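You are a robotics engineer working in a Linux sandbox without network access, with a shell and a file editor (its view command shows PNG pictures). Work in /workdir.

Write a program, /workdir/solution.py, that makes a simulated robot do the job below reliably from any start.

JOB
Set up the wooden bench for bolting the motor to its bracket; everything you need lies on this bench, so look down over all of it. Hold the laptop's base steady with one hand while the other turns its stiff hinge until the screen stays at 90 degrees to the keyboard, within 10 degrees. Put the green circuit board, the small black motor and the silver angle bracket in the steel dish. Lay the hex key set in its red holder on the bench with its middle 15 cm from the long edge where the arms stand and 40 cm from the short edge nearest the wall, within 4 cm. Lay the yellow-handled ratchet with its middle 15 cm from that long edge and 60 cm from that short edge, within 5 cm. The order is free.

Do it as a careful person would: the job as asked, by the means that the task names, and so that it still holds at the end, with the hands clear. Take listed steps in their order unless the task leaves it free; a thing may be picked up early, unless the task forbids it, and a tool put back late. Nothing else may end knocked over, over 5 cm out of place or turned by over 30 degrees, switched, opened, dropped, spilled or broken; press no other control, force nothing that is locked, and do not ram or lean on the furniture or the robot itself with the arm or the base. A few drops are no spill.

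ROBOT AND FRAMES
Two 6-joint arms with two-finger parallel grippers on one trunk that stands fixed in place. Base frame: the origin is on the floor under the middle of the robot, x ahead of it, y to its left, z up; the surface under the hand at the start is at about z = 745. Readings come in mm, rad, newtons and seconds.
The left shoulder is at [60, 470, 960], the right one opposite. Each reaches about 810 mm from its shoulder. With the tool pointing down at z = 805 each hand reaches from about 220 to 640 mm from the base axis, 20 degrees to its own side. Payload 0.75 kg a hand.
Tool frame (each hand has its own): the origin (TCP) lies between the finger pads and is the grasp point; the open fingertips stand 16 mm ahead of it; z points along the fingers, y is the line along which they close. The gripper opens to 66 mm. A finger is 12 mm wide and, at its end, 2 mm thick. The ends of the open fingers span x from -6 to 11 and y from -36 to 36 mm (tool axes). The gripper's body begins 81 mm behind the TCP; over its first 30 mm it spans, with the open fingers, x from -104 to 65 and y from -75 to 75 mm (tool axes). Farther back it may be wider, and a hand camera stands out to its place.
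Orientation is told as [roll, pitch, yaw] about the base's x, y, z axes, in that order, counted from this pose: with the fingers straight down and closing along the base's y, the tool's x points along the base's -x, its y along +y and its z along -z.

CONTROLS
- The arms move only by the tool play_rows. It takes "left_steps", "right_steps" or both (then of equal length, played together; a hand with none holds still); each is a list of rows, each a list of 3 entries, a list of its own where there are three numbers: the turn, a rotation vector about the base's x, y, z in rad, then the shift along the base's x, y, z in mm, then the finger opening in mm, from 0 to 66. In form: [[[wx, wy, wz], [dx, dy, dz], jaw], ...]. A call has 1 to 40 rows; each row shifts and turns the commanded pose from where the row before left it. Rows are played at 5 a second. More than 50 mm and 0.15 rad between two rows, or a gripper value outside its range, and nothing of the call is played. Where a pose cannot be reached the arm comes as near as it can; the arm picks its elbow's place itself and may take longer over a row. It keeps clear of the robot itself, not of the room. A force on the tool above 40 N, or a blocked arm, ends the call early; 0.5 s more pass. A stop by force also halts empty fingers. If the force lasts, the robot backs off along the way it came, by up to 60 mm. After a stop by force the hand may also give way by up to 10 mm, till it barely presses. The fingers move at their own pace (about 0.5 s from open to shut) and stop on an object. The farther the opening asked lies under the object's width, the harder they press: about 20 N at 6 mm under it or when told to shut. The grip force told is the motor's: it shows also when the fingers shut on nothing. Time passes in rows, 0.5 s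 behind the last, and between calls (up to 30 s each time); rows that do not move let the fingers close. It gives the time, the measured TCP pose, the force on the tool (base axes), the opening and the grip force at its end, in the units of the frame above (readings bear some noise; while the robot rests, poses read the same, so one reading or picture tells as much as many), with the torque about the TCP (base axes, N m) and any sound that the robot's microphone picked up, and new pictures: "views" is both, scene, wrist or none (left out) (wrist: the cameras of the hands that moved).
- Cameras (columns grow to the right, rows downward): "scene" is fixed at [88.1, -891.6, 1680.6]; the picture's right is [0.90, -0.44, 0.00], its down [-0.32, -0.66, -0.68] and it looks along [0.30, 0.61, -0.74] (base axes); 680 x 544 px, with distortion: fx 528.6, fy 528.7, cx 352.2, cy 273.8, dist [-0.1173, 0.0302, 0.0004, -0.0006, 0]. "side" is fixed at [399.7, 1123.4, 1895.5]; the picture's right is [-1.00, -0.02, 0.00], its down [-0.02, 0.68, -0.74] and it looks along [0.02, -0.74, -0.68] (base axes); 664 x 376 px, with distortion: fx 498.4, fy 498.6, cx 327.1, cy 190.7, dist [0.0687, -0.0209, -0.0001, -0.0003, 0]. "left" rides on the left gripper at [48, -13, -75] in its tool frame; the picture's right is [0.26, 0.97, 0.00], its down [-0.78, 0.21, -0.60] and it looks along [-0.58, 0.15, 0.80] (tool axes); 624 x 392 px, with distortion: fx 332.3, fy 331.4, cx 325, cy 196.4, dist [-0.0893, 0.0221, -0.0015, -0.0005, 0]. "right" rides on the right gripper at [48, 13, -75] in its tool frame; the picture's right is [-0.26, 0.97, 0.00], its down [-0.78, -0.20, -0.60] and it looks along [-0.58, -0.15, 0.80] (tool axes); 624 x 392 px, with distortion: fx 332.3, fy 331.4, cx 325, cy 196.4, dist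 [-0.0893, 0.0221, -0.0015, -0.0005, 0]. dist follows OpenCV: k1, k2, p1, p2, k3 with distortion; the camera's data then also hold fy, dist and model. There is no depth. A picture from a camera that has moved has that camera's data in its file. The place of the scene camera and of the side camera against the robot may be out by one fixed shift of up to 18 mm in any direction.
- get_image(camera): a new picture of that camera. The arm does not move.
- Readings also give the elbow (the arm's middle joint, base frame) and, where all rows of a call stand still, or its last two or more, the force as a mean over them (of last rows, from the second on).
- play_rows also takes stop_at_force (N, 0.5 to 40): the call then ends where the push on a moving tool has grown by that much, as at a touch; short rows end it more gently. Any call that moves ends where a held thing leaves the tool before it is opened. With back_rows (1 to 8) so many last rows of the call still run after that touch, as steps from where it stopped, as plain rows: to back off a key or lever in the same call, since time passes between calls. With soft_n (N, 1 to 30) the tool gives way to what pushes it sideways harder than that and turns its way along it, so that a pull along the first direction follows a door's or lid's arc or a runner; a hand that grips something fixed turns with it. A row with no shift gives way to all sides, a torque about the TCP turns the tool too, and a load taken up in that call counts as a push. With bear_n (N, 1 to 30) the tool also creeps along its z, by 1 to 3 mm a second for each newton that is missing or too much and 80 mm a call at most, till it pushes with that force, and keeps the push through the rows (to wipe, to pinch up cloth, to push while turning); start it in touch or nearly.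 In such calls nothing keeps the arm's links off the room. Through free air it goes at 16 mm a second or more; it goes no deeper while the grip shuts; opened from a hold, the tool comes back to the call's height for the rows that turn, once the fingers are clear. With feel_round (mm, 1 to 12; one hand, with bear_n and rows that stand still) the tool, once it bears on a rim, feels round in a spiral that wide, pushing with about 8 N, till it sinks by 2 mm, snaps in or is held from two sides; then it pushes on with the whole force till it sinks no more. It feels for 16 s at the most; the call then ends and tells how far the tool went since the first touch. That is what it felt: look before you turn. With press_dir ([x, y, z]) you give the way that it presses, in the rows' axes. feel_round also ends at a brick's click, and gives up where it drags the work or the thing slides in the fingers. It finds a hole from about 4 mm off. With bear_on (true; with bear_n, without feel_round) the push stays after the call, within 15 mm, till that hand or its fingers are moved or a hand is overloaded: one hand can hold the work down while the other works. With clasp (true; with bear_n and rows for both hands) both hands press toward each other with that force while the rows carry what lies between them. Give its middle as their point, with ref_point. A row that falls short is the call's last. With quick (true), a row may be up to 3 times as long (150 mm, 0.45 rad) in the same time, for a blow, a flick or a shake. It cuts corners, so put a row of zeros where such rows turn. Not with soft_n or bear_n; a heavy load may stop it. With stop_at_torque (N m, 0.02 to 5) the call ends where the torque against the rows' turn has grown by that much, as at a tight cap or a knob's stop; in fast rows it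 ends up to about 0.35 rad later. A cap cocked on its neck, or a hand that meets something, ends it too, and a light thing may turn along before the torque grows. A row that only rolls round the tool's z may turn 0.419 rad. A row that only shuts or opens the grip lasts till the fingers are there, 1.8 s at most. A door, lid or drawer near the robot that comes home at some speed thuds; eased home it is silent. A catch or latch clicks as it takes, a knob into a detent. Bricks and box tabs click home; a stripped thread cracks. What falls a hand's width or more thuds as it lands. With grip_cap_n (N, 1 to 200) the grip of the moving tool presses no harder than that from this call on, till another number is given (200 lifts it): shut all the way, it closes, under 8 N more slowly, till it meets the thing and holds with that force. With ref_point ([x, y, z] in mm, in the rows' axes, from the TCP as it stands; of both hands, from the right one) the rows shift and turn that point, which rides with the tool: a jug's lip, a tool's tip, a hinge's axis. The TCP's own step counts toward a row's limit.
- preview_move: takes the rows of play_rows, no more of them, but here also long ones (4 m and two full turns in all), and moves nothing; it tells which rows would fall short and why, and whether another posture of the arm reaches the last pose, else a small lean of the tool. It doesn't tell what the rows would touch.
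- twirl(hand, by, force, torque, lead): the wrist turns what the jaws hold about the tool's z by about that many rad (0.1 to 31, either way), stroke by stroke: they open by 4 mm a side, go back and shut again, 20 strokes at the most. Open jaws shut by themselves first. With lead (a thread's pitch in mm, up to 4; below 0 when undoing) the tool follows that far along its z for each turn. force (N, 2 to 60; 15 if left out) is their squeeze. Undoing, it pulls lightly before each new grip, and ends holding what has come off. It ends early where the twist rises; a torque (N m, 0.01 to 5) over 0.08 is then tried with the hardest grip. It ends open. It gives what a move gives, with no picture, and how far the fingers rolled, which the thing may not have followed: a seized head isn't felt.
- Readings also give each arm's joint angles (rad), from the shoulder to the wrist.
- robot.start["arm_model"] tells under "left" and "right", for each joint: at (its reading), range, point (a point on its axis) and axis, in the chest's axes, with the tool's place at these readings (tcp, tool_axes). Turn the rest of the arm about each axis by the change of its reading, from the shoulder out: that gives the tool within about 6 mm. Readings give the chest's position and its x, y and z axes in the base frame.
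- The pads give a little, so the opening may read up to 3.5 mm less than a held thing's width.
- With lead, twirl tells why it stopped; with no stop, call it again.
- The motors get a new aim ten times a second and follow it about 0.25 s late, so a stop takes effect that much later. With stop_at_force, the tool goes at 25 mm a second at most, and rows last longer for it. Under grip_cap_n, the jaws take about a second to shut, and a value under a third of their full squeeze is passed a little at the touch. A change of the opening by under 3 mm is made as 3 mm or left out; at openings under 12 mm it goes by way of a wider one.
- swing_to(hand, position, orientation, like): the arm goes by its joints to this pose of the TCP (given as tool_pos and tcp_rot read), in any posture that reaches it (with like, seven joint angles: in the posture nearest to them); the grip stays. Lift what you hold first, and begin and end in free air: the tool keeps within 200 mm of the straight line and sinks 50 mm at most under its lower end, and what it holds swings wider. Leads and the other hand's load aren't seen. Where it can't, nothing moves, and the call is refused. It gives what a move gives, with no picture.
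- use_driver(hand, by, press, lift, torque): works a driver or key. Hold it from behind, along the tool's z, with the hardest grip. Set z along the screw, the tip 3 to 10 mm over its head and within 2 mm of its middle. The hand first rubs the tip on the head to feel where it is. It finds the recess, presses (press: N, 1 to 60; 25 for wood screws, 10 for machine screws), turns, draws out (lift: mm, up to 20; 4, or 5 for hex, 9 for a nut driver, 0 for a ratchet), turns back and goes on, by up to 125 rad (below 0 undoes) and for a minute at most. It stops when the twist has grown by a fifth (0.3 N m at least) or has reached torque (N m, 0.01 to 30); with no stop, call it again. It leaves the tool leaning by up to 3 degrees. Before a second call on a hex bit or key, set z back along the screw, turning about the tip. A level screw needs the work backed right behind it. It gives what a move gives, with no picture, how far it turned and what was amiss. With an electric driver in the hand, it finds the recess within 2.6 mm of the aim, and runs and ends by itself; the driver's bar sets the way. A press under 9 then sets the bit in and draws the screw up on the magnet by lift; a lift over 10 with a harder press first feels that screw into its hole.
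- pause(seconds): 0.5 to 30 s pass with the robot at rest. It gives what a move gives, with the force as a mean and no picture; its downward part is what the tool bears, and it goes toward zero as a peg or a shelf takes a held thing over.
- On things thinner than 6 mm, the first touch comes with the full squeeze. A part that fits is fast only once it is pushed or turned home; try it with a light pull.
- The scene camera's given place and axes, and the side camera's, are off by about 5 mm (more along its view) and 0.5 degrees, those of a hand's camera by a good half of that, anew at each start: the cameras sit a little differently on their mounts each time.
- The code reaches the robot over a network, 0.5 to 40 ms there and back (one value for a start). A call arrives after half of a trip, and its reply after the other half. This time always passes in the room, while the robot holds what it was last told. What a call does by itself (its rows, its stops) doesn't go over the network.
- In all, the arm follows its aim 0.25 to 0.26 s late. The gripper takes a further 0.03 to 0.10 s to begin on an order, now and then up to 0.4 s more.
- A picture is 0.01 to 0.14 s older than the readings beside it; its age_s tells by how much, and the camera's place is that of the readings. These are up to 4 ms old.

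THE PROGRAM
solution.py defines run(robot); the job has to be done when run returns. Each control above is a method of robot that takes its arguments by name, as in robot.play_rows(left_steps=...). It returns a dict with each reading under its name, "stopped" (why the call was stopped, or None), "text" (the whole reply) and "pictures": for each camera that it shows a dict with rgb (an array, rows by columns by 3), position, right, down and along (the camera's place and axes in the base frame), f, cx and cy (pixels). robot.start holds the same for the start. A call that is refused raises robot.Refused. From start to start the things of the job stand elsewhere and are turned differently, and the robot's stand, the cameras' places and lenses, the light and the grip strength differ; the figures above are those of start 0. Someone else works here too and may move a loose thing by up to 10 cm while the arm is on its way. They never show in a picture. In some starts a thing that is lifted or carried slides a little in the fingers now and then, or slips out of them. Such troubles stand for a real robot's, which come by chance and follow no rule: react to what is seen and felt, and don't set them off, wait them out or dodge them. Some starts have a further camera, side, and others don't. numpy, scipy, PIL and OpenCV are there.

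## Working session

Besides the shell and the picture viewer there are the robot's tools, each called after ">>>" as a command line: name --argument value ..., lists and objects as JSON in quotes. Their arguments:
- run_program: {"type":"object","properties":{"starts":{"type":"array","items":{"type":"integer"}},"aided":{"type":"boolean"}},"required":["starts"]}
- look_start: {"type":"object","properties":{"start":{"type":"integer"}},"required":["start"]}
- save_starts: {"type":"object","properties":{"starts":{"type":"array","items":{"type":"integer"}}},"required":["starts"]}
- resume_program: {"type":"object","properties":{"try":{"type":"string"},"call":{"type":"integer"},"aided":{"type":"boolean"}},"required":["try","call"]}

Start 0 reads:
time: 0.0
left_tool_pos: [300.6, 470.5, 1157.5]
left_tcp_rot: [0.0, 0.009, 0.001]
left_force: [0.8, -0.4, -0.2]
left_torque: [-0.02, 0.02, -0.02]
left_grip_width: 66.0
left_grip_force: 0.1
left_joint angles: [-0.002, -0.335, 0.0, 1.585, 0.0, 1.901, -0.002]
left_elbow: [17.9, 469.9, 1263.2]
right_tool_pos: [276.3, -222.2, 1147.3]
right_tcp_rot: [-0.007, 0.005, 0.0]
right_force: [-0.6, -0.4, -0.4]
right_torque: [0.03, 0.02, 0.0]
right_grip_width: 66.0
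right_grip_force: 0.1
right_joint angles: [0.853, -0.056, 0.0, 1.342, 0.0, 1.866, 0.852]
right_elbow: [87.9, -438.1, 1263.1]
chest position: [0.1, -0.1, 960.0]
chest axes: [[1.0, 0.0, 0.0], [0.0, 1.0, 0.0], [0.0, 0.0, 1.0]]
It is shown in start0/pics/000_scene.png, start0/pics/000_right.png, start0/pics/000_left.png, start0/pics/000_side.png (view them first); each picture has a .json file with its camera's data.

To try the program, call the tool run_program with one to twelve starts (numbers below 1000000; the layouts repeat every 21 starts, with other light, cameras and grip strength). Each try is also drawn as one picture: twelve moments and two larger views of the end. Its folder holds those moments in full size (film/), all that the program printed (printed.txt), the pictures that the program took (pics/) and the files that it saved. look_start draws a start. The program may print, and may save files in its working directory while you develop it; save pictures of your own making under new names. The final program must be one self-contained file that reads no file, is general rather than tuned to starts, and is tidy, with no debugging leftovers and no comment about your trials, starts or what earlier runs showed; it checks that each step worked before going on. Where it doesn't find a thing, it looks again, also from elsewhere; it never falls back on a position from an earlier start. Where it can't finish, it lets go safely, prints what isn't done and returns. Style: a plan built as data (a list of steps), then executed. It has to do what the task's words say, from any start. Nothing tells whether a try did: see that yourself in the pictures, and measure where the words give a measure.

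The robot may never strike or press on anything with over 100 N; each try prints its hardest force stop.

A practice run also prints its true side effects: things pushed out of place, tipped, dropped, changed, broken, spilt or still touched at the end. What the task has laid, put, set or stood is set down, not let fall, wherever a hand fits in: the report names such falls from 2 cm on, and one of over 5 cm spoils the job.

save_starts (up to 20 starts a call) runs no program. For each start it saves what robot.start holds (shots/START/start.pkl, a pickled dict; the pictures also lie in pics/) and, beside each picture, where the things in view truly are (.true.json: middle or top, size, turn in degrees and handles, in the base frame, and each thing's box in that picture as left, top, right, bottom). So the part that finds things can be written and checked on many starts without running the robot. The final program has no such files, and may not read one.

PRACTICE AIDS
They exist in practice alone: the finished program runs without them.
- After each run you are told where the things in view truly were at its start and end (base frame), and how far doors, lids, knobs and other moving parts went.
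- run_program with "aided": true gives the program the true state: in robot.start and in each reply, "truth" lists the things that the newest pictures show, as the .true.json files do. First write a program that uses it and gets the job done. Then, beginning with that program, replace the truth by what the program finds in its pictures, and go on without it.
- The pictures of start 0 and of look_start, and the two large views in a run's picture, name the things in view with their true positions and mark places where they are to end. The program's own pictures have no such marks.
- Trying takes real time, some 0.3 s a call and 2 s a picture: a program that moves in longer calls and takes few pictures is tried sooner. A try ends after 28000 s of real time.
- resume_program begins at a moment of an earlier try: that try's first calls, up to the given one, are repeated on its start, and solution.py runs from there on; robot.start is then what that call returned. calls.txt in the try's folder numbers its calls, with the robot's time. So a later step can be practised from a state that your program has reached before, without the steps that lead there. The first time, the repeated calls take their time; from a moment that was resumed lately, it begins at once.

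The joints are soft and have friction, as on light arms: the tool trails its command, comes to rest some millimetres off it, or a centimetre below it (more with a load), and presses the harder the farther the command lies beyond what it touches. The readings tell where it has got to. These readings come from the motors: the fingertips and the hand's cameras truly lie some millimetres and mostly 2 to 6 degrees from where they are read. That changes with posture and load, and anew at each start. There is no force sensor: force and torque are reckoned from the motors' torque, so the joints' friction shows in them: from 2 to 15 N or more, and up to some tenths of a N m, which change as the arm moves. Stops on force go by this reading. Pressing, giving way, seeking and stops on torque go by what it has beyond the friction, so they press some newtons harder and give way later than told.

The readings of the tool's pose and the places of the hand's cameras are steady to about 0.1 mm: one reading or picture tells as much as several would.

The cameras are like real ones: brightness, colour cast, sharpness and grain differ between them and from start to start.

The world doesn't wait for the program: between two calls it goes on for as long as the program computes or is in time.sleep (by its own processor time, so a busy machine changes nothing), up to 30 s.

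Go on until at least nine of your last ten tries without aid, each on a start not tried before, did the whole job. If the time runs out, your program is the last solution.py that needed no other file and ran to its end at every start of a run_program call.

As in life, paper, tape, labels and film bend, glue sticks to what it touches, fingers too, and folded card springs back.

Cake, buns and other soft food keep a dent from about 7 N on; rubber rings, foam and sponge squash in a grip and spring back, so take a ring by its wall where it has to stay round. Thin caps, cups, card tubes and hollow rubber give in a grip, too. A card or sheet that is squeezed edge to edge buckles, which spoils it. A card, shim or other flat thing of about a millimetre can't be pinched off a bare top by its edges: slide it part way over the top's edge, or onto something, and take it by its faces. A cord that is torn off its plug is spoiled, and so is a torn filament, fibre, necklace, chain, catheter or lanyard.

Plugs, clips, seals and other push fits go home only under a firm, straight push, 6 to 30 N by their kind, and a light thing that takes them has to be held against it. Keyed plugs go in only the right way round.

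```bash
cd /workdir; ls -laR . | head -50; nproc; free -g; python3 -c "import cv2, numpy, scipy; print(cv2.__version__, numpy.__version__, scipy.__version__)"; python3 --version; pip list 2>/dev/null
```

```text
.:
total 16
drwxr-xr-x  4 agent agent 4096 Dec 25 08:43 .
drwxr-xr-x 22 root  root  4096 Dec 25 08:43 ..
drwxr-xr-x  2 agent agent 4096 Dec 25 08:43 pics
drwxr-xr-x  3 agent agent 4096 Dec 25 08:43 start0

./pics:
total 8
drwxr-xr-x 2 agent agent 4096 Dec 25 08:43 .
drwxr-xr-x 4 agent agent 4096 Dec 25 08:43 ..

./start0:
total 12
drwxr-xr-x 3 agent agent 4096 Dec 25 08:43 .
drwxr-xr-x 4 agent agent 4096 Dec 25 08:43 ..
drwxr-xr-x 2 agent agent 4096 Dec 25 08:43 pics

./start0/pics:
total 1436
drwxr-xr-x 2 agent agent   4096 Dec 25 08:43 .
drwxr-xr-x 3 agent agent   4096 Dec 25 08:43 ..
-rw-r--r-- 1 agent agent    274 Jan  1  1970 000_left.json
-rw-r--r-- 1 agent agent 279783 Jan  1  1970 000_left.png
-rw-r--r-- 1 agent agent    277 Jan  1  1970 000_right.json
-rw-r--r-- 1 agent agent 370537 Jan  1  1970 000_right.png
-rw-r--r-- 1 agent agent    275 Jan  1  1970 000_scene.json
-rw-r--r-- 1 agent agent 464749 Jan  1  1970 000_scene.png
-rw-r--r-- 1 agent agent    278 Jan  1  1970 000_side.json
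-rw-r--r-- 1 agent agent 323072 Jan  1  1970 000_side.png
2
               total        used        free      shared  buff/cache   available
Mem:               3           0           3           0           0           3
Swap:              0           0           0
4.12.0 2.3.5 1.16.1
Python 3.13.15
```

View /workdir/start0/pics/000_scene.png

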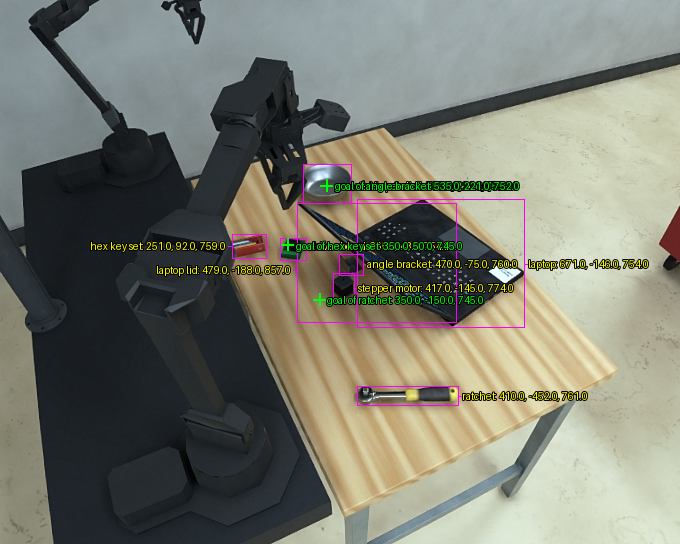

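View /workdir/start0/pics/000_right.png

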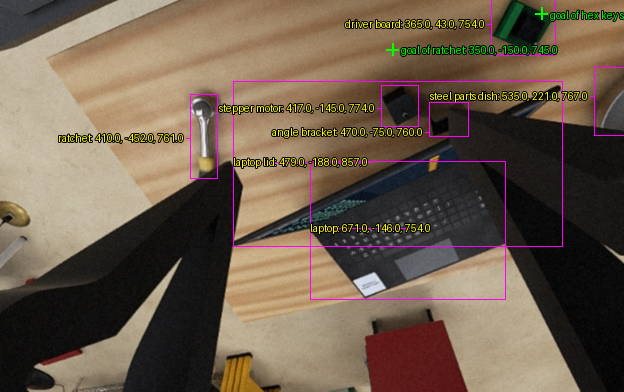

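View /workdir/start0/pics/000_left.png

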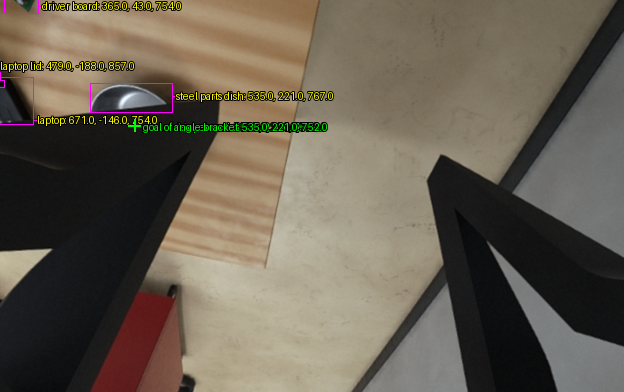

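View /workdir/start0/pics/000_side.png

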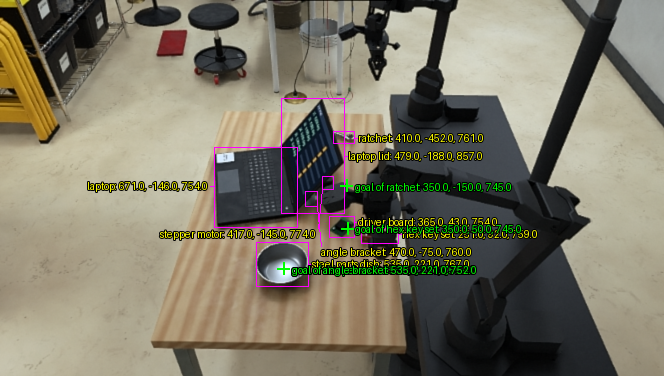

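>>> save_starts --starts '[0,1,2,3,4,5,6,7,8,9,10,11,12,13,14,15,16,17,18,19]'

```text
shots/0: start.pkl, pics/000_scene.true.json, pics/000_right.true.json, pics/000_left.true.json, pics/000_side.true.json
shots/1: start.pkl, pics/000_scene.true.json, pics/000_right.true.json, pics/000_left.true.json, pics/000_side.true.json
shots/2: start.pkl, pics/000_scene.true.json, pics/000_right.true.json, pics/000_left.true.json, pics/000_side.true.json
shots/3: start.pkl, pics/000_scene.true.json, pics/000_right.true.json, pics/000_left.true.json, pics/000_side.true.json
shots/4: start.pkl, pics/000_scene.true.json, pics/000_right.true.json, pics/000_left.true.json, pics/000_side.true.json
shots/5: start.pkl, pics/000_scene.true.json, pics/000_right.true.json, pics/000_left.true.json, pics/000_side.true.json
shots/6: start.pkl, pics/000_scene.true.json, pics/000_right.true.json, pics/000_left.true.json, pics/000_side.true.json
shots/7: start.pkl, pics/000_scene.true.json, pics/000_right.true.json, pics/000_left.true.json, pics/000_side.true.json
shots/8: start.pkl, pics/000_scene.true.json, pics/000_right.true.json, pics/000_left.true.json, pics/000_side.true.json
shots/9: start.pkl, pics/000_scene.true.json, pics/000_right.true.json, pics/000_left.true.json, pics/000_side.true.json
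shots/10: start.pkl, pics/000_scene.true.json, pics/000_right.true.json, pics/000_left.true.json, pics/000_side.true.json
shots/11: start.pkl, pics/000_scene.true.json, pics/000_right.true.json, pics/000_left.true.json, pics/000_side.true.json
shots/12: start.pkl, pics/000_scene.true.json, pics/000_right.true.json, pics/000_left.true.json, pics/000_side.true.json
shots/13: start.pkl, pics/000_scene.true.json, pics/000_right.true.json, pics/000_left.true.json, pics/000_side.true.json
shots/14: start.pkl, pics/000_scene.true.json, pics/000_right.true.json, pics/000_left.true.json, pics/000_side.true.json
shots/15: start.pkl, pics/000_scene.true.json, pics/000_right.true.json, pics/000_left.true.json, pics/000_side.true.json
shots/16: start.pkl, pics/000_scene.true.json, pics/000_right.true.json, pics/000_left.true.json, pics/000_side.true.json
shots/17: start.pkl, pics/000_scene.true.json, pics/000_right.true.json, pics/000_left.true.json, pics/000_side.true.json
shots/18: start.pkl, pics/000_scene.true.json, pics/000_right.true.json, pics/000_left.true.json, pics/000_side.true.json
shots/19: start.pkl, pics/000_scene.true.json, pics/000_right.true.json, pics/000_left.true.json, pics/000_side.true.json
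```

```bash
cd /workdir; cat start0/pics/*.json; ls -R shots | head -40
```

```text
{"position": [253.1, 458.2, 1231.0], "right": [-0.2561, 0.9666, 0.0034], "down": [0.7803, 0.2046, 0.591], "along": [0.5706, 0.154, -0.8066], "f": 332.3, "cx": 325.0, "cy": 196.4, "fy": 331.4, "dist": [-0.0893, 0.0221, -0.0015, -0.0005, 0], "model": "radial", "age_s": 0.018}{"position": [228.6, -209.2, 1223.0], "right": [0.2558, 0.9667, -0.008], "down": [0.7786, -0.2011, 0.5944], "along": [0.573, -0.1584, -0.8041], "f": 332.3, "cx": 325.0, "cy": 196.4, "fy": 331.4, "dist": [-0.0893, 0.0221, -0.0015, -0.0005, 0], "model": "radial", "age_s": 0.033}{"position": [88.1, -891.6, 1680.6], "right": [0.8994, -0.4372, 0.0], "down": [-0.3218, -0.6621, -0.6768], "along": [0.2958, 0.6087, -0.7362], "f": 528.6, "cx": 352.2, "cy": 273.8, "fy": 528.7, "dist": [-0.1173, 0.0302, 0.0004, -0.0006, 0], "model": "radial", "age_s": 0.032}{"position": [399.7, 1123.4, 1895.5], "right": [-0.9997, -0.0232, 0.0], "down": [-0.0157, 0.6763, -0.7364], "along": [0.0171, -0.7362, -0.6765], "f": 498.4, "cx": 327.1, "cy": 190.7, "fy": 498.6, "dist": [0.0687, -0.0209, -0.0001, -0.0003, 0], "model": "radial", "age_s": 0.045}shots:
0
1
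10
11
12
13
14
15
16
17
18
19
2
3
4
5
6
7
8
9

shots/0:
pics
start.pkl

shots/0/pics:
000_left.json
000_left.png
000_left.true.json
000_right.json
000_right.png
000_right.true.json
000_scene.json
000_scene.png
000_scene.true.json
000_side.json
000_side.png
000_side.true.json
```

>>> save_starts --starts '[20,21,22,23,24,25,26,27,28,29,30,31,32,33,34,35,36,37,38,39]'

```text
shots/20: start.pkl, pics/000_scene.true.json, pics/000_right.true.json, pics/000_left.true.json, pics/000_side.true.json
shots/21: start.pkl, pics/000_scene.true.json, pics/000_right.true.json, pics/000_left.true.json, pics/000_side.true.json
shots/22: start.pkl, pics/000_scene.true.json, pics/000_right.true.json, pics/000_left.true.json, pics/000_side.true.json
shots/23: start.pkl, pics/000_scene.true.json, pics/000_right.true.json, pics/000_left.true.json, pics/000_side.true.json
shots/24: start.pkl, pics/000_scene.true.json, pics/000_right.true.json, pics/000_left.true.json, pics/000_side.true.json
shots/25: start.pkl, pics/000_scene.true.json, pics/000_right.true.json, pics/000_left.true.json, pics/000_side.true.json
shots/26: start.pkl, pics/000_scene.true.json, pics/000_right.true.json, pics/000_left.true.json, pics/000_side.true.json
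shots/27: start.pkl, pics/000_scene.true.json, pics/000_right.true.json, pics/000_left.true.json, pics/000_side.true.json
shots/28: start.pkl, pics/000_scene.true.json, pics/000_right.true.json, pics/000_left.true.json, pics/000_side.true.json
shots/29: start.pkl, pics/000_scene.true.json, pics/000_right.true.json, pics/000_left.true.json, pics/000_side.true.json
shots/30: start.pkl, pics/000_scene.true.json, pics/000_right.true.json, pics/000_left.true.json, pics/000_side.true.json
shots/31: start.pkl, pics/000_scene.true.json, pics/000_right.true.json, pics/000_left.true.json, pics/000_side.true.json
shots/32: start.pkl, pics/000_scene.true.json, pics/000_right.true.json, pics/000_left.true.json, pics/000_side.true.json
shots/33: start.pkl, pics/000_scene.true.json, pics/000_right.true.json, pics/000_left.true.json, pics/000_side.true.json
shots/34: start.pkl, pics/000_scene.true.json, pics/000_right.true.json, pics/000_left.true.json, pics/000_side.true.json
shots/35: start.pkl, pics/000_scene.true.json, pics/000_right.true.json, pics/000_left.true.json, pics/000_side.true.json
shots/36: start.pkl, pics/000_scene.true.json, pics/000_right.true.json, pics/000_left.true.json, pics/000_side.true.json
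shots/37: start.pkl, pics/000_scene.true.json, pics/000_right.true.json, pics/000_left.true.json, pics/000_side.true.json
shots/38: start.pkl, pics/000_scene.true.json, pics/000_right.true.json, pics/000_left.true.json, pics/000_side.true.json
shots/39: start.pkl, pics/000_scene.true.json, pics/000_right.true.json, pics/000_left.true.json, pics/000_side.true.json
```

```bash
cd /workdir; cat shots/0/pics/000_scene.true.json; echo; python3 -c "
import pickle,pprint
d=pickle.load(open('shots/0/start.pkl','rb'))
for k,v in d.items():
    if k=='pictures':
        for c,p in v.items(): print(c,{a:(b if a!='rgb' else b.shape) for a,b in p.items()})
    else: print(k, v)
"
```

```text
{"time_s": 0.0, "things": [{"name": "laptop", "centre": [671.0, -146.0, 754.0], "size": [357.0, 250.0, 19.0], "yaw": -78.0, "tilt": 0, "foot_top_z": [745.0, 764.0], "box": [357, 199, 524, 327]}, {"name": "laptop lid", "centre": [479.0, -188.0, 857.0], "handles": [[404.0, -204.0, 947.0]], "moves": "turns", "axis": [0.21, -0.98, 0.0], "pivot": [555.0, -171.0, 768.0], "now": 130.3, "shut_open": [0.0, 135.0], "box": [297, 203, 456, 322]}, {"name": "driver board", "centre": [365.0, 43.0, 754.0], "size": [70.0, 50.0, 18.0], "yaw": -126.0, "tilt": 0, "foot_top_z": [745.0, 763.0], "box": [280, 238, 306, 260]}, {"name": "steel parts dish", "centre": [535.0, 221.0, 767.0], "size": [144.0, 140.0, 43.0], "yaw": -14.0, "tilt": 0, "foot_top_z": [745.0, 788.0], "box": [303, 164, 351, 203]}, {"name": "stepper motor", "centre": [417.0, -145.0, 774.0], "size": [35.0, 35.0, 58.0], "yaw": 14.0, "tilt": 0, "foot_top_z": [745.0, 803.0], "box": [333, 273, 354, 300]}, {"name": "angle bracket", "centre": [470.0, -75.0, 760.0], "size": [50.0, 40.0, 30.0], "yaw": 93.0, "tilt": 0, "foot_top_z": [745.0, 775.0], "box": [339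, 254, 363, 275]}, {"name": "hex key set", "centre": [251.0, 92.0, 759.0], "size": [105.0, 36.0, 28.0], "yaw": -9.0, "tilt": 0, "foot_top_z": [745.0, 773.0], "box": [232, 234, 266, 258]}, {"name": "packing bench", "top": [525.0, -75.0, 745.0], "size": [1000.0, 600.0], "yaw": -90.0}, {"name": "ratchet", "centre": [410.0, -452.0, 761.0], "size": [199.0, 34.0, 32.0], "yaw": 154.0, "tilt": 0, "foot_top_z": [745.0, 777.0], "handles": [[458.0, -475.0, 757.0]], "box": [357, 386, 458, 405]}]}
stopped None
text time: 0.0
left_tool_pos: [300.6, 470.5, 1157.5]
left_tcp_rot: [0.0, 0.009, 0.001]
left_force: [0.8, -0.4, -0.2]
left_torque: [-0.02, 0.02, -0.02]
left_grip_width: 66.0
left_grip_force: 0.1
left_joint angles: [-0.002, -0.335, 0.0, 1.585, 0.0, 1.901, -0.002]
left_elbow: [17.9, 469.9, 1263.2]
right_tool_pos: [276.3, -222.2, 1147.3]
right_tcp_rot: [-0.007, 0.005, 0.0]
right_force: [-0.6, -0.4, -0.4]
right_torque: [0.03, 0.02, 0.0]
right_grip_width: 66.0
right_grip_force: 0.1
right_joint angles: [0.853, -0.056, 0.0, 1.342, 0.0, 1.866, 0.852]
right_elbow: [87.9, -438.1, 1263.1]
chest position: [0.1, -0.1, 960.0]
chest axes: [[1.0, 0.0, 0.0], [0.0, 1.0, 0.0], [0.0, 0.0, 1.0]]
time 0.0
left_tool_pos [300.6, 470.5, 1157.5]
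left_tcp_rot [0.0, 0.009, 0.001]
left_force [0.8, -0.4, -0.2]
left_torque [-0.02, 0.02, -0.02]
left_grip_width 66.0
left_grip_force 0.1
left_joint angles [-0.002, -0.335, 0.0, 1.585, 0.0, 1.901, -0.002]
left_elbow [17.9, 469.9, 1263.2]
right_tool_pos [276.3, -222.2, 1147.3]
right_tcp_rot [-0.007, 0.005, 0.0]
right_force [-0.6, -0.4, -0.4]
right_torque [0.03, 0.02, 0.0]
right_grip_width 66.0
right_grip_force 0.1
right_joint angles [0.853, -0.056, 0.0, 1.342, 0.0, 1.866, 0.852]
right_elbow [87.9, -438.1, 1263.1]
chest position [0.1, -0.1, 960.0]
chest axes [[1.0, 0.0, 0.0], [0.0, 1.0, 0.0], [0.0, 0.0, 1.0]]
scene {'position': array([  88.1, -891.6, 1680.6]), 'right': array([ 0.8994, -0.4372,  0.    ]), 'down': array([-0.3218, -0.6621, -0.6768]), 'along': array([ 0.2958,  0.6087, -0.7362]), 'f': 528.6, 'cx': 352.2, 'cy': 273.8, 'fy': 528.7, 'dist': array([-0.1173,  0.0302,  0.0004, -0.0006,  0.    ]), 'model': 'radial', 'age_s': 0.032, 'rgb': (544, 680, 3)}
right {'position': array([ 228.6, -209.2, 1223. ]), 'right': array([ 0.2558,  0.9667, -0.008 ]), 'down': array([ 0.7786, -0.2011,  0.5944]), 'along': array([ 0.573 , -0.1584, -0.8041]), 'f': 332.3, 'cx': 325.0, 'cy': 196.4, 'fy': 331.4, 'dist': array([-0.0893,  0.0221, -0.0015, -0.0005,  0.    ]), 'model': 'radial', 'age_s': 0.033, 'rgb': (392, 624, 3)}
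left {'position': array([ 253.1,  458.2, 1231. ]), 'right': array([-0.2561,  0.9666,  0.0034]), 'down': array([0.7803, 0.2046, 0.591 ]), 'along': array([ 0.5706,  0.154 , -0.8066]), 'f': 332.3, 'cx': 325.0, 'cy': 196.4, 'fy': 331.4, 'dist': array([-0.0893,  0.0221, -0.0015, -0.0005,  0.    ]), 'model': 'radial', 'age_s': 0.018, 'rgb': (392, 624, 3)}
side {'position': array([ 399.7, 1123.4, 1895.5]), 'right': array([-0.9997, -0.0232,  0.    ]), 'down': array([-0.0157,  0.6763, -0.7364]), 'along': array([ 0.0171, -0.7362, -0.6765]), 'f': 498.4, 'cx': 327.1, 'cy': 190.7, 'fy': 498.6, 'dist': array([ 0.0687, -0.0209, -0.0001, -0.0003,  0.    ]), 'model': 'radial', 'age_s': 0.045, 'rgb': (376, 664, 3)}
arm_model {'left': {'at': [-0.00175, -0.3351, 0.0, 1.58563, -0.00087, 1.89997, -0.00227], 'range': [[-3.05433, 3.05433], [-1.81514, 1.22173], [0.0, 0.0], [0.03491, 3.10669], [-3.05433, 3.05433], [-1.8326, 2.19911], [-3.05433, 3.05433]], 'point': [[60.0, 470.0, -48.1], [60.0, 470.0, 0.0], [60.0, 470.0, 0.0], [17.6, 469.9, 302.9], [207.4, 470.3, 365.9], [302.3, 470.4, 397.4], [301.4, 470.5, 292.6]], 'axis': [[0.0, 0.0, -1.0], [-0.0018, 1.0, 0.0], [0.0, 0.0, 0.0], [-0.0018, 1.0, 0.0], [-0.9491, -0.0017, -0.3148], [-0.002, 1.0, 0.0008], [0.0088, -0.0007, 1.0]], 'slides': [False, False, False, False, False, False, False], 'tcp': [300.7, 470.6, 197.6], 'tool_axes': [[-1.0, -0.0006, 0.008], [-0.0006, 1.0, 0.0007], [-0.008, 0.0007, -1.0]]}, 'right': {'at': [0.85364, -0.0555, 0.0, 1.34163, -0.00087, 1.86506, 0.85207], 'range': [[-3.05433, 3.05433], [-1.81514, 1.22173], [0.0, 0.0], [0.03491, 3.10669], [-3.05433, 3.05433], [-1.8326, 2.19911], [-3.05433, 3.05433]], 'point': [[60.0, -470.0, -48.0], [60.0, -470.0, 0.0], [60.0, -470.0, 0.0], [88.1, -437.7, 302.8], [214.3, -293.1, 359.0], [277.4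, -220.7, 387.1], [276.8, -221.5, 282.4]], 'axis': [[0.0, 0.0, 1.0], [-0.7537, 0.6572, 0.0], [0.0, 0.0, 0.0], [-0.7537, 0.6572, 0.0], [0.6307, 0.7234, 0.2809], [-0.7536, 0.6574, -0.0008], [-0.0057, -0.0077, -1.0]], 'slides': [False, False, False, False, False, False, False], 'tcp': [276.3, -222.3, 187.4], 'tool_axes': [[-1.0, -0.0007, 0.0049], [-0.0007, 1.0, -0.0077], [-0.0049, -0.0077, -1.0]]}}
```

```bash
cd /workdir; mkdir -p dev; cat > dev/truthlist.py <<'E'
import json,glob,pickle,sys
for s in range(40):
    T={}
    cams=[]
    for f in sorted(glob.glob(f'shots/{s}/pics/*.true.json')):
        cams.append(f.split('_')[-1].split('.')[0])
        for t in json.load(open(f))['things']: T[t['name']]=t
    d=pickle.load(open(f'shots/{s}/start.pkl','rb'))
    print('==',s,cams,'L',d['left_tool_pos'],'R',d['right_tool_pos'],'chest',d['chest position'], 'scene',d['scene']['position'], d['scene']['rgb'].shape, d['left']['rgb'].shape, d['left']['f'])
    if s<21 or s<24:
      for n,t in sorted(T.items()):
        print('   ',n,{k:v for k,v in t.items() if k not in('name','box','moves','tilt','foot_top_z')})
E
python3 dev/truthlist.py | head -130
```

```text
Traceback (most recent call last):
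  File "/workdir/dev/truthlist.py", line 9, in <module>
    print('==',s,cams,'L',d['left_tool_pos'],'R',d['right_tool_pos'],'chest',d['chest position'], 'scene',d['scene']['position'], d['scene']['rgb'].shape, d['left']['rgb'].shape, d['left']['f'])
                                                                                                          ~^^^^^^^^^
KeyError: 'scene'
```

```bash
cd /workdir; cat > dev/mont.py <<'E'
import cv2,sys,numpy as np
def mont(files,cols,out,w=None,labels=None):
    ims=[cv2.imread(f) if isinstance(f,str) else f for f in files]
    w=w or ims[0].shape[1]
    h=int(ims[0].shape[0]*w/ims[0].shape[1])
    ims=[cv2.resize(i,(w,h),interpolation=cv2.INTER_AREA) for i in ims]
    for k,i in enumerate(ims):
        l=labels[k] if labels else (files[k][-28:] if isinstance(files[k],str) else str(k))
        cv2.putText(i,l,(3,12),0,0.4,(0,255,255),1)
    while len(ims)%cols: ims.append(np.zeros_like(ims[0]))
    cv2.imwrite(out,np.vstack([np.hstack(ims[r:r+cols]) for r in range(0,len(ims),cols)]))
if __name__=='__main__':
    mont(sys.argv[4:],int(sys.argv[2]),sys.argv[1],int(sys.argv[3]))
E
python3 dev/mont.py dev/m.png 4 480 $(for i in 0 1 2 3 4 5 6 7 8 9 10 11; do echo shots/$i/pics/000_scene.png; done)
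```

```text
(no output)
```

View /workdir/dev/m.png

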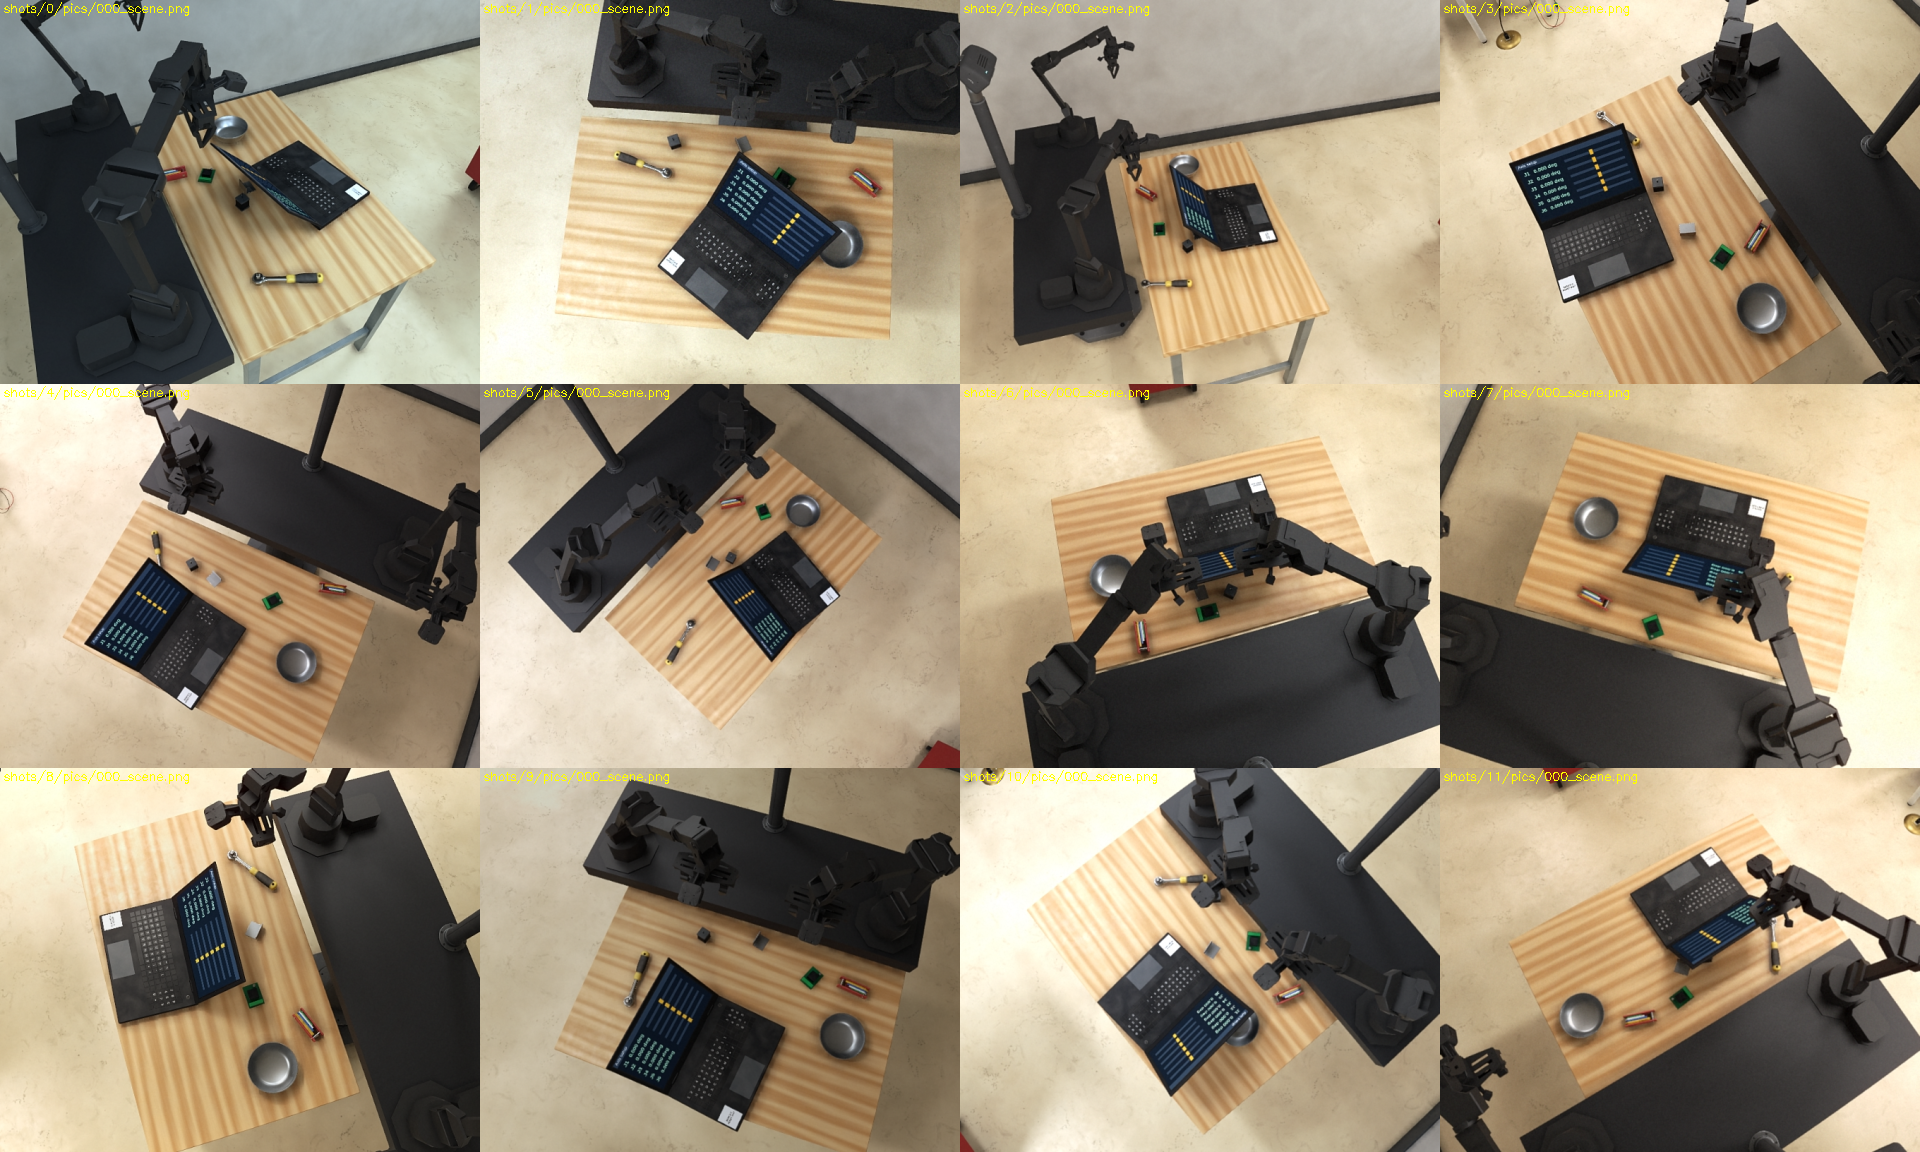

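```bash
cd /workdir; cat > dev/truthlist.py <<'E'
import json,glob,pickle,sys
for s in range(40):
    T={}
    cams=[]
    for f in sorted(glob.glob(f'shots/{s}/pics/*.true.json')):
        cams.append(f.split('_')[-1].split('.')[0])
        for t in json.load(open(f))['things']: T[t['name']]=t
    d=pickle.load(open(f'shots/{s}/start.pkl','rb'))
    P=d['pictures']
    print('==',s,len(cams),'L',d['left_tool_pos'],'R',d['right_tool_pos'],'sc',P['scene']['position'], P['scene']['rgb'].shape[:2], P['scene']['f'],P['left']['rgb'].shape[:2], P['left']['f'])
    if s<23:
      o=''
      for n,t in sorted(T.items()):
        if n=='laptop lid': o+=f" | lid now {t['now']} piv {t['pivot']} ax {t['axis']} h {t['handles']}"
        elif 'top' in t: o+=f" | bench {t['top']} {t['size']} {t['yaw']}"
        else: o+=f" | {n.split()[-1]} {[int(x) for x in t['centre'][:2]]} {int(t['yaw'])}"
      print(o)
E
python3 dev/truthlist.py | head -130
```

```text
== 0 4 L [300.6, 470.5, 1157.5] R [276.3, -222.2, 1147.3] sc [  88.1 -891.6 1680.6] (544, 680) 528.6 (392, 624) 332.3
 | bracket [470, -75] 93 | board [365, 43] -126 | set [251, 92] -9 | laptop [671, -146] -78 | lid now 130.3 piv [555.0, -171.0, 768.0] ax [0.21, -0.98, 0.0] h [[404.0, -204.0, 947.0]] | bench [525.0, -75.0, 745.0] [1000.0, 600.0] -90.0 | ratchet [410, -452] 154 | dish [535, 221] -14 | motor [417, -145] 14
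== 1 4 L [274.2, 94.5, 1146.1] R [262.9, -121.5, 1146.5] sc [ 660.8  -98.2 2070.2] (544, 680) 593.4 (392, 624) 332.3
 | bracket [263, -99] -153 | board [367, 38] -120 | set [362, 302] 55 | laptop [671, -120] -124 | lid now 130.3 piv [572.0, -53.0, 768.0] ax [-0.56, -0.83, 0.0] h [[445.0, 33.0, 947.0]] | bench [525.0, -125.0, 745.0] [1000.0, 600.0] -90.0 | ratchet [356, -417] 74 | dish [566, 217] -175 | motor [276, -322] -157
== 2 4 L [300.5, 470.1, 1158.2] R [270.7, -228.3, 1147.7] sc [  178.7 -1502.6  2307. ] (544, 680) 667.1 (392, 624) 332.3
 | bracket [505, -254] 92 | board [357, -182] 80 | set [343, 40] -52 | laptop [715, -204] -94 | lid now 130.3 piv [596.0, -196.0, 768.0] ax [-0.06, -1.0, 0.0] h [[442.0, -186.0, 947.0]] | bench [575.0, -225.0, 745.0] [1000.0, 600.0] -90.0 | ratchet [325, -471] 165 | dish [553, 153] 111 | motor [450, -321] 113
== 3 4 L [300.6, 470.4, 1157.7] R [273.3, -225.5, 1147.7] sc [ 654.1  274.4 2043.3] (544, 680) 606.5 (392, 624) 332.3
 | bracket [450, -91] -25 | board [402, 41] -158 | set [274, 43] -154 | laptop [695, -172] -8 | lid now 130.3 piv [678.0, -290.0, 768.0] ax [0.99, -0.14, 0.0] h [[657.0, -442.0, 947.0]] | bench [525.0, -125.0, 745.0] [1000.0, 600.0] -90.0 | ratchet [475, -532] -70 | dish [391, 235] -157 | motor [459, -267] 68
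== 4 4 L [300.6, 470.1, 1158.5] R [269.2, -230.4, 1147.4] sc [ 672.8  107.1 2083. ] (544, 680) 499.1 (392, 624) 332.3
 | bracket [390, -163] 70 | board [370, 81] -39 | set [230, 274] -74 | laptop [669, -113] -8 | lid now 130.3 piv [652.0, -231.0, 768.0] ax [0.99, -0.14, 0.0] h [[630.0, -384.0, 947.0]] | bench [525.0, -75.0, 745.0] [1000.0, 600.0] -90.0 | ratchet [391, -413] 38 | dish [548, 253] 147 | motor [375, -264] -124
== 5 4 L [300.9, 188.2, 1146.4] R [283.2, -65.4, 1145.7] sc [ 647.6 -193.6 2056.5] (544, 680) 459.3 (392, 624) 332.3
 | bracket [381, -30] 102 | board [384, 286] -28 | set [260, 225] 54 | laptop [665, 128] -10 | lid now 130.3 piv [645.0, 11.0, 768.0] ax [0.99, -0.17, 0.0] h [[620.0, -142.0, 947.0]] | bench [525.0, 25.0, 745.0] [1000.0, 600.0] -90.0 | ratchet [501, -353] 103 | dish [513, 389] -92 | motor [422, 36] -77
== 6 4 L [272.7, 99.8, 1146.7] R [261.4, -126.1, 1168.1] sc [   9.9   97.2 2015.9] (544, 680) 563.5 (392, 624) 332.3
 | bracket [358, 11] 2 | board [288, 7] 90 | set [265, 230] 175 | laptop [606, -140] -90 | lid now 130.3 piv [487.0, -141.0, 768.0] ax [0.01, -1.0, 0.0] h [[333.0, -142.0, 947.0]] | bench [525.0, -75.0, 745.0] [1000.0, 600.0] -90.0 | ratchet [394, -325] 65 | dish [481, 279] 2 | motor [331, -82] -132
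== 7 4 L [299.8, 470.0, 1157.6] R [316.5, -274.0, 1147.6] sc [ 126.3 -210.9 2084.7] (544, 680) 614.4 (392, 624) 332.3
 | bracket [393, -179] 128 | board [252, -52] 36 | set [290, 147] -101 | laptop [630, -130] -90 | lid now 130.3 piv [511.0, -130.0, 768.0] ax [0.0, -1.0, 0.0] h [[357.0, -130.0, 947.0]] | bench [525.0, -125.0, 745.0] [1000.0, 600.0] -90.0 | ratchet [435, -386] 151 | dish [538, 217] -126 | motor [364, -269] 94
== 8 4 L [300.2, 470.2, 1158.3] R [312.2, -347.3, 1147.8] sc [ 482.4  172.9 2115.5] (544, 680) 633.9 (392, 624) 332.3
 | bracket [354, -226] 48 | board [418, -27] 92 | set [289, 110] 111 | laptop [702, -234] -93 | lid now 130.3 piv [583.0, -227.0, 768.0] ax [-0.06, -1.0, 0.0] h [[429.0, -218.0, 947.0]] | bench [525.0, -175.0, 745.0] [1000.0, 600.0] -90.0 | ratchet [299, -422] -56 | dish [430, 197] -10 | motor [479, -345] 59
== 9 4 L [287.7, 207.0, 1146.6] R [281.8, -69.0, 1146.2] sc [ 735.7  147.8 2027.8] (544, 680) 555.4 (392, 624) 332.3Traceback (most recent call last):
  File "/workdir/dev/truthlist.py", line 16, in <module>
    else: o+=f" | {n.split()[-1]} {[int(x) for x in t['centre'][:2]]} {int(t['yaw'])}"
                                                                           ~^^^^^^^
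KeyError: 'yaw'
```

```bash
cd /workdir; python3 dev/mont.py dev/m.png 4 480 $(for i in 12 13 14 15 16 17 18 19 20 21 22 23; do echo shots/$i/pics/000_scene.png; done)
```

```text
(no output)
```

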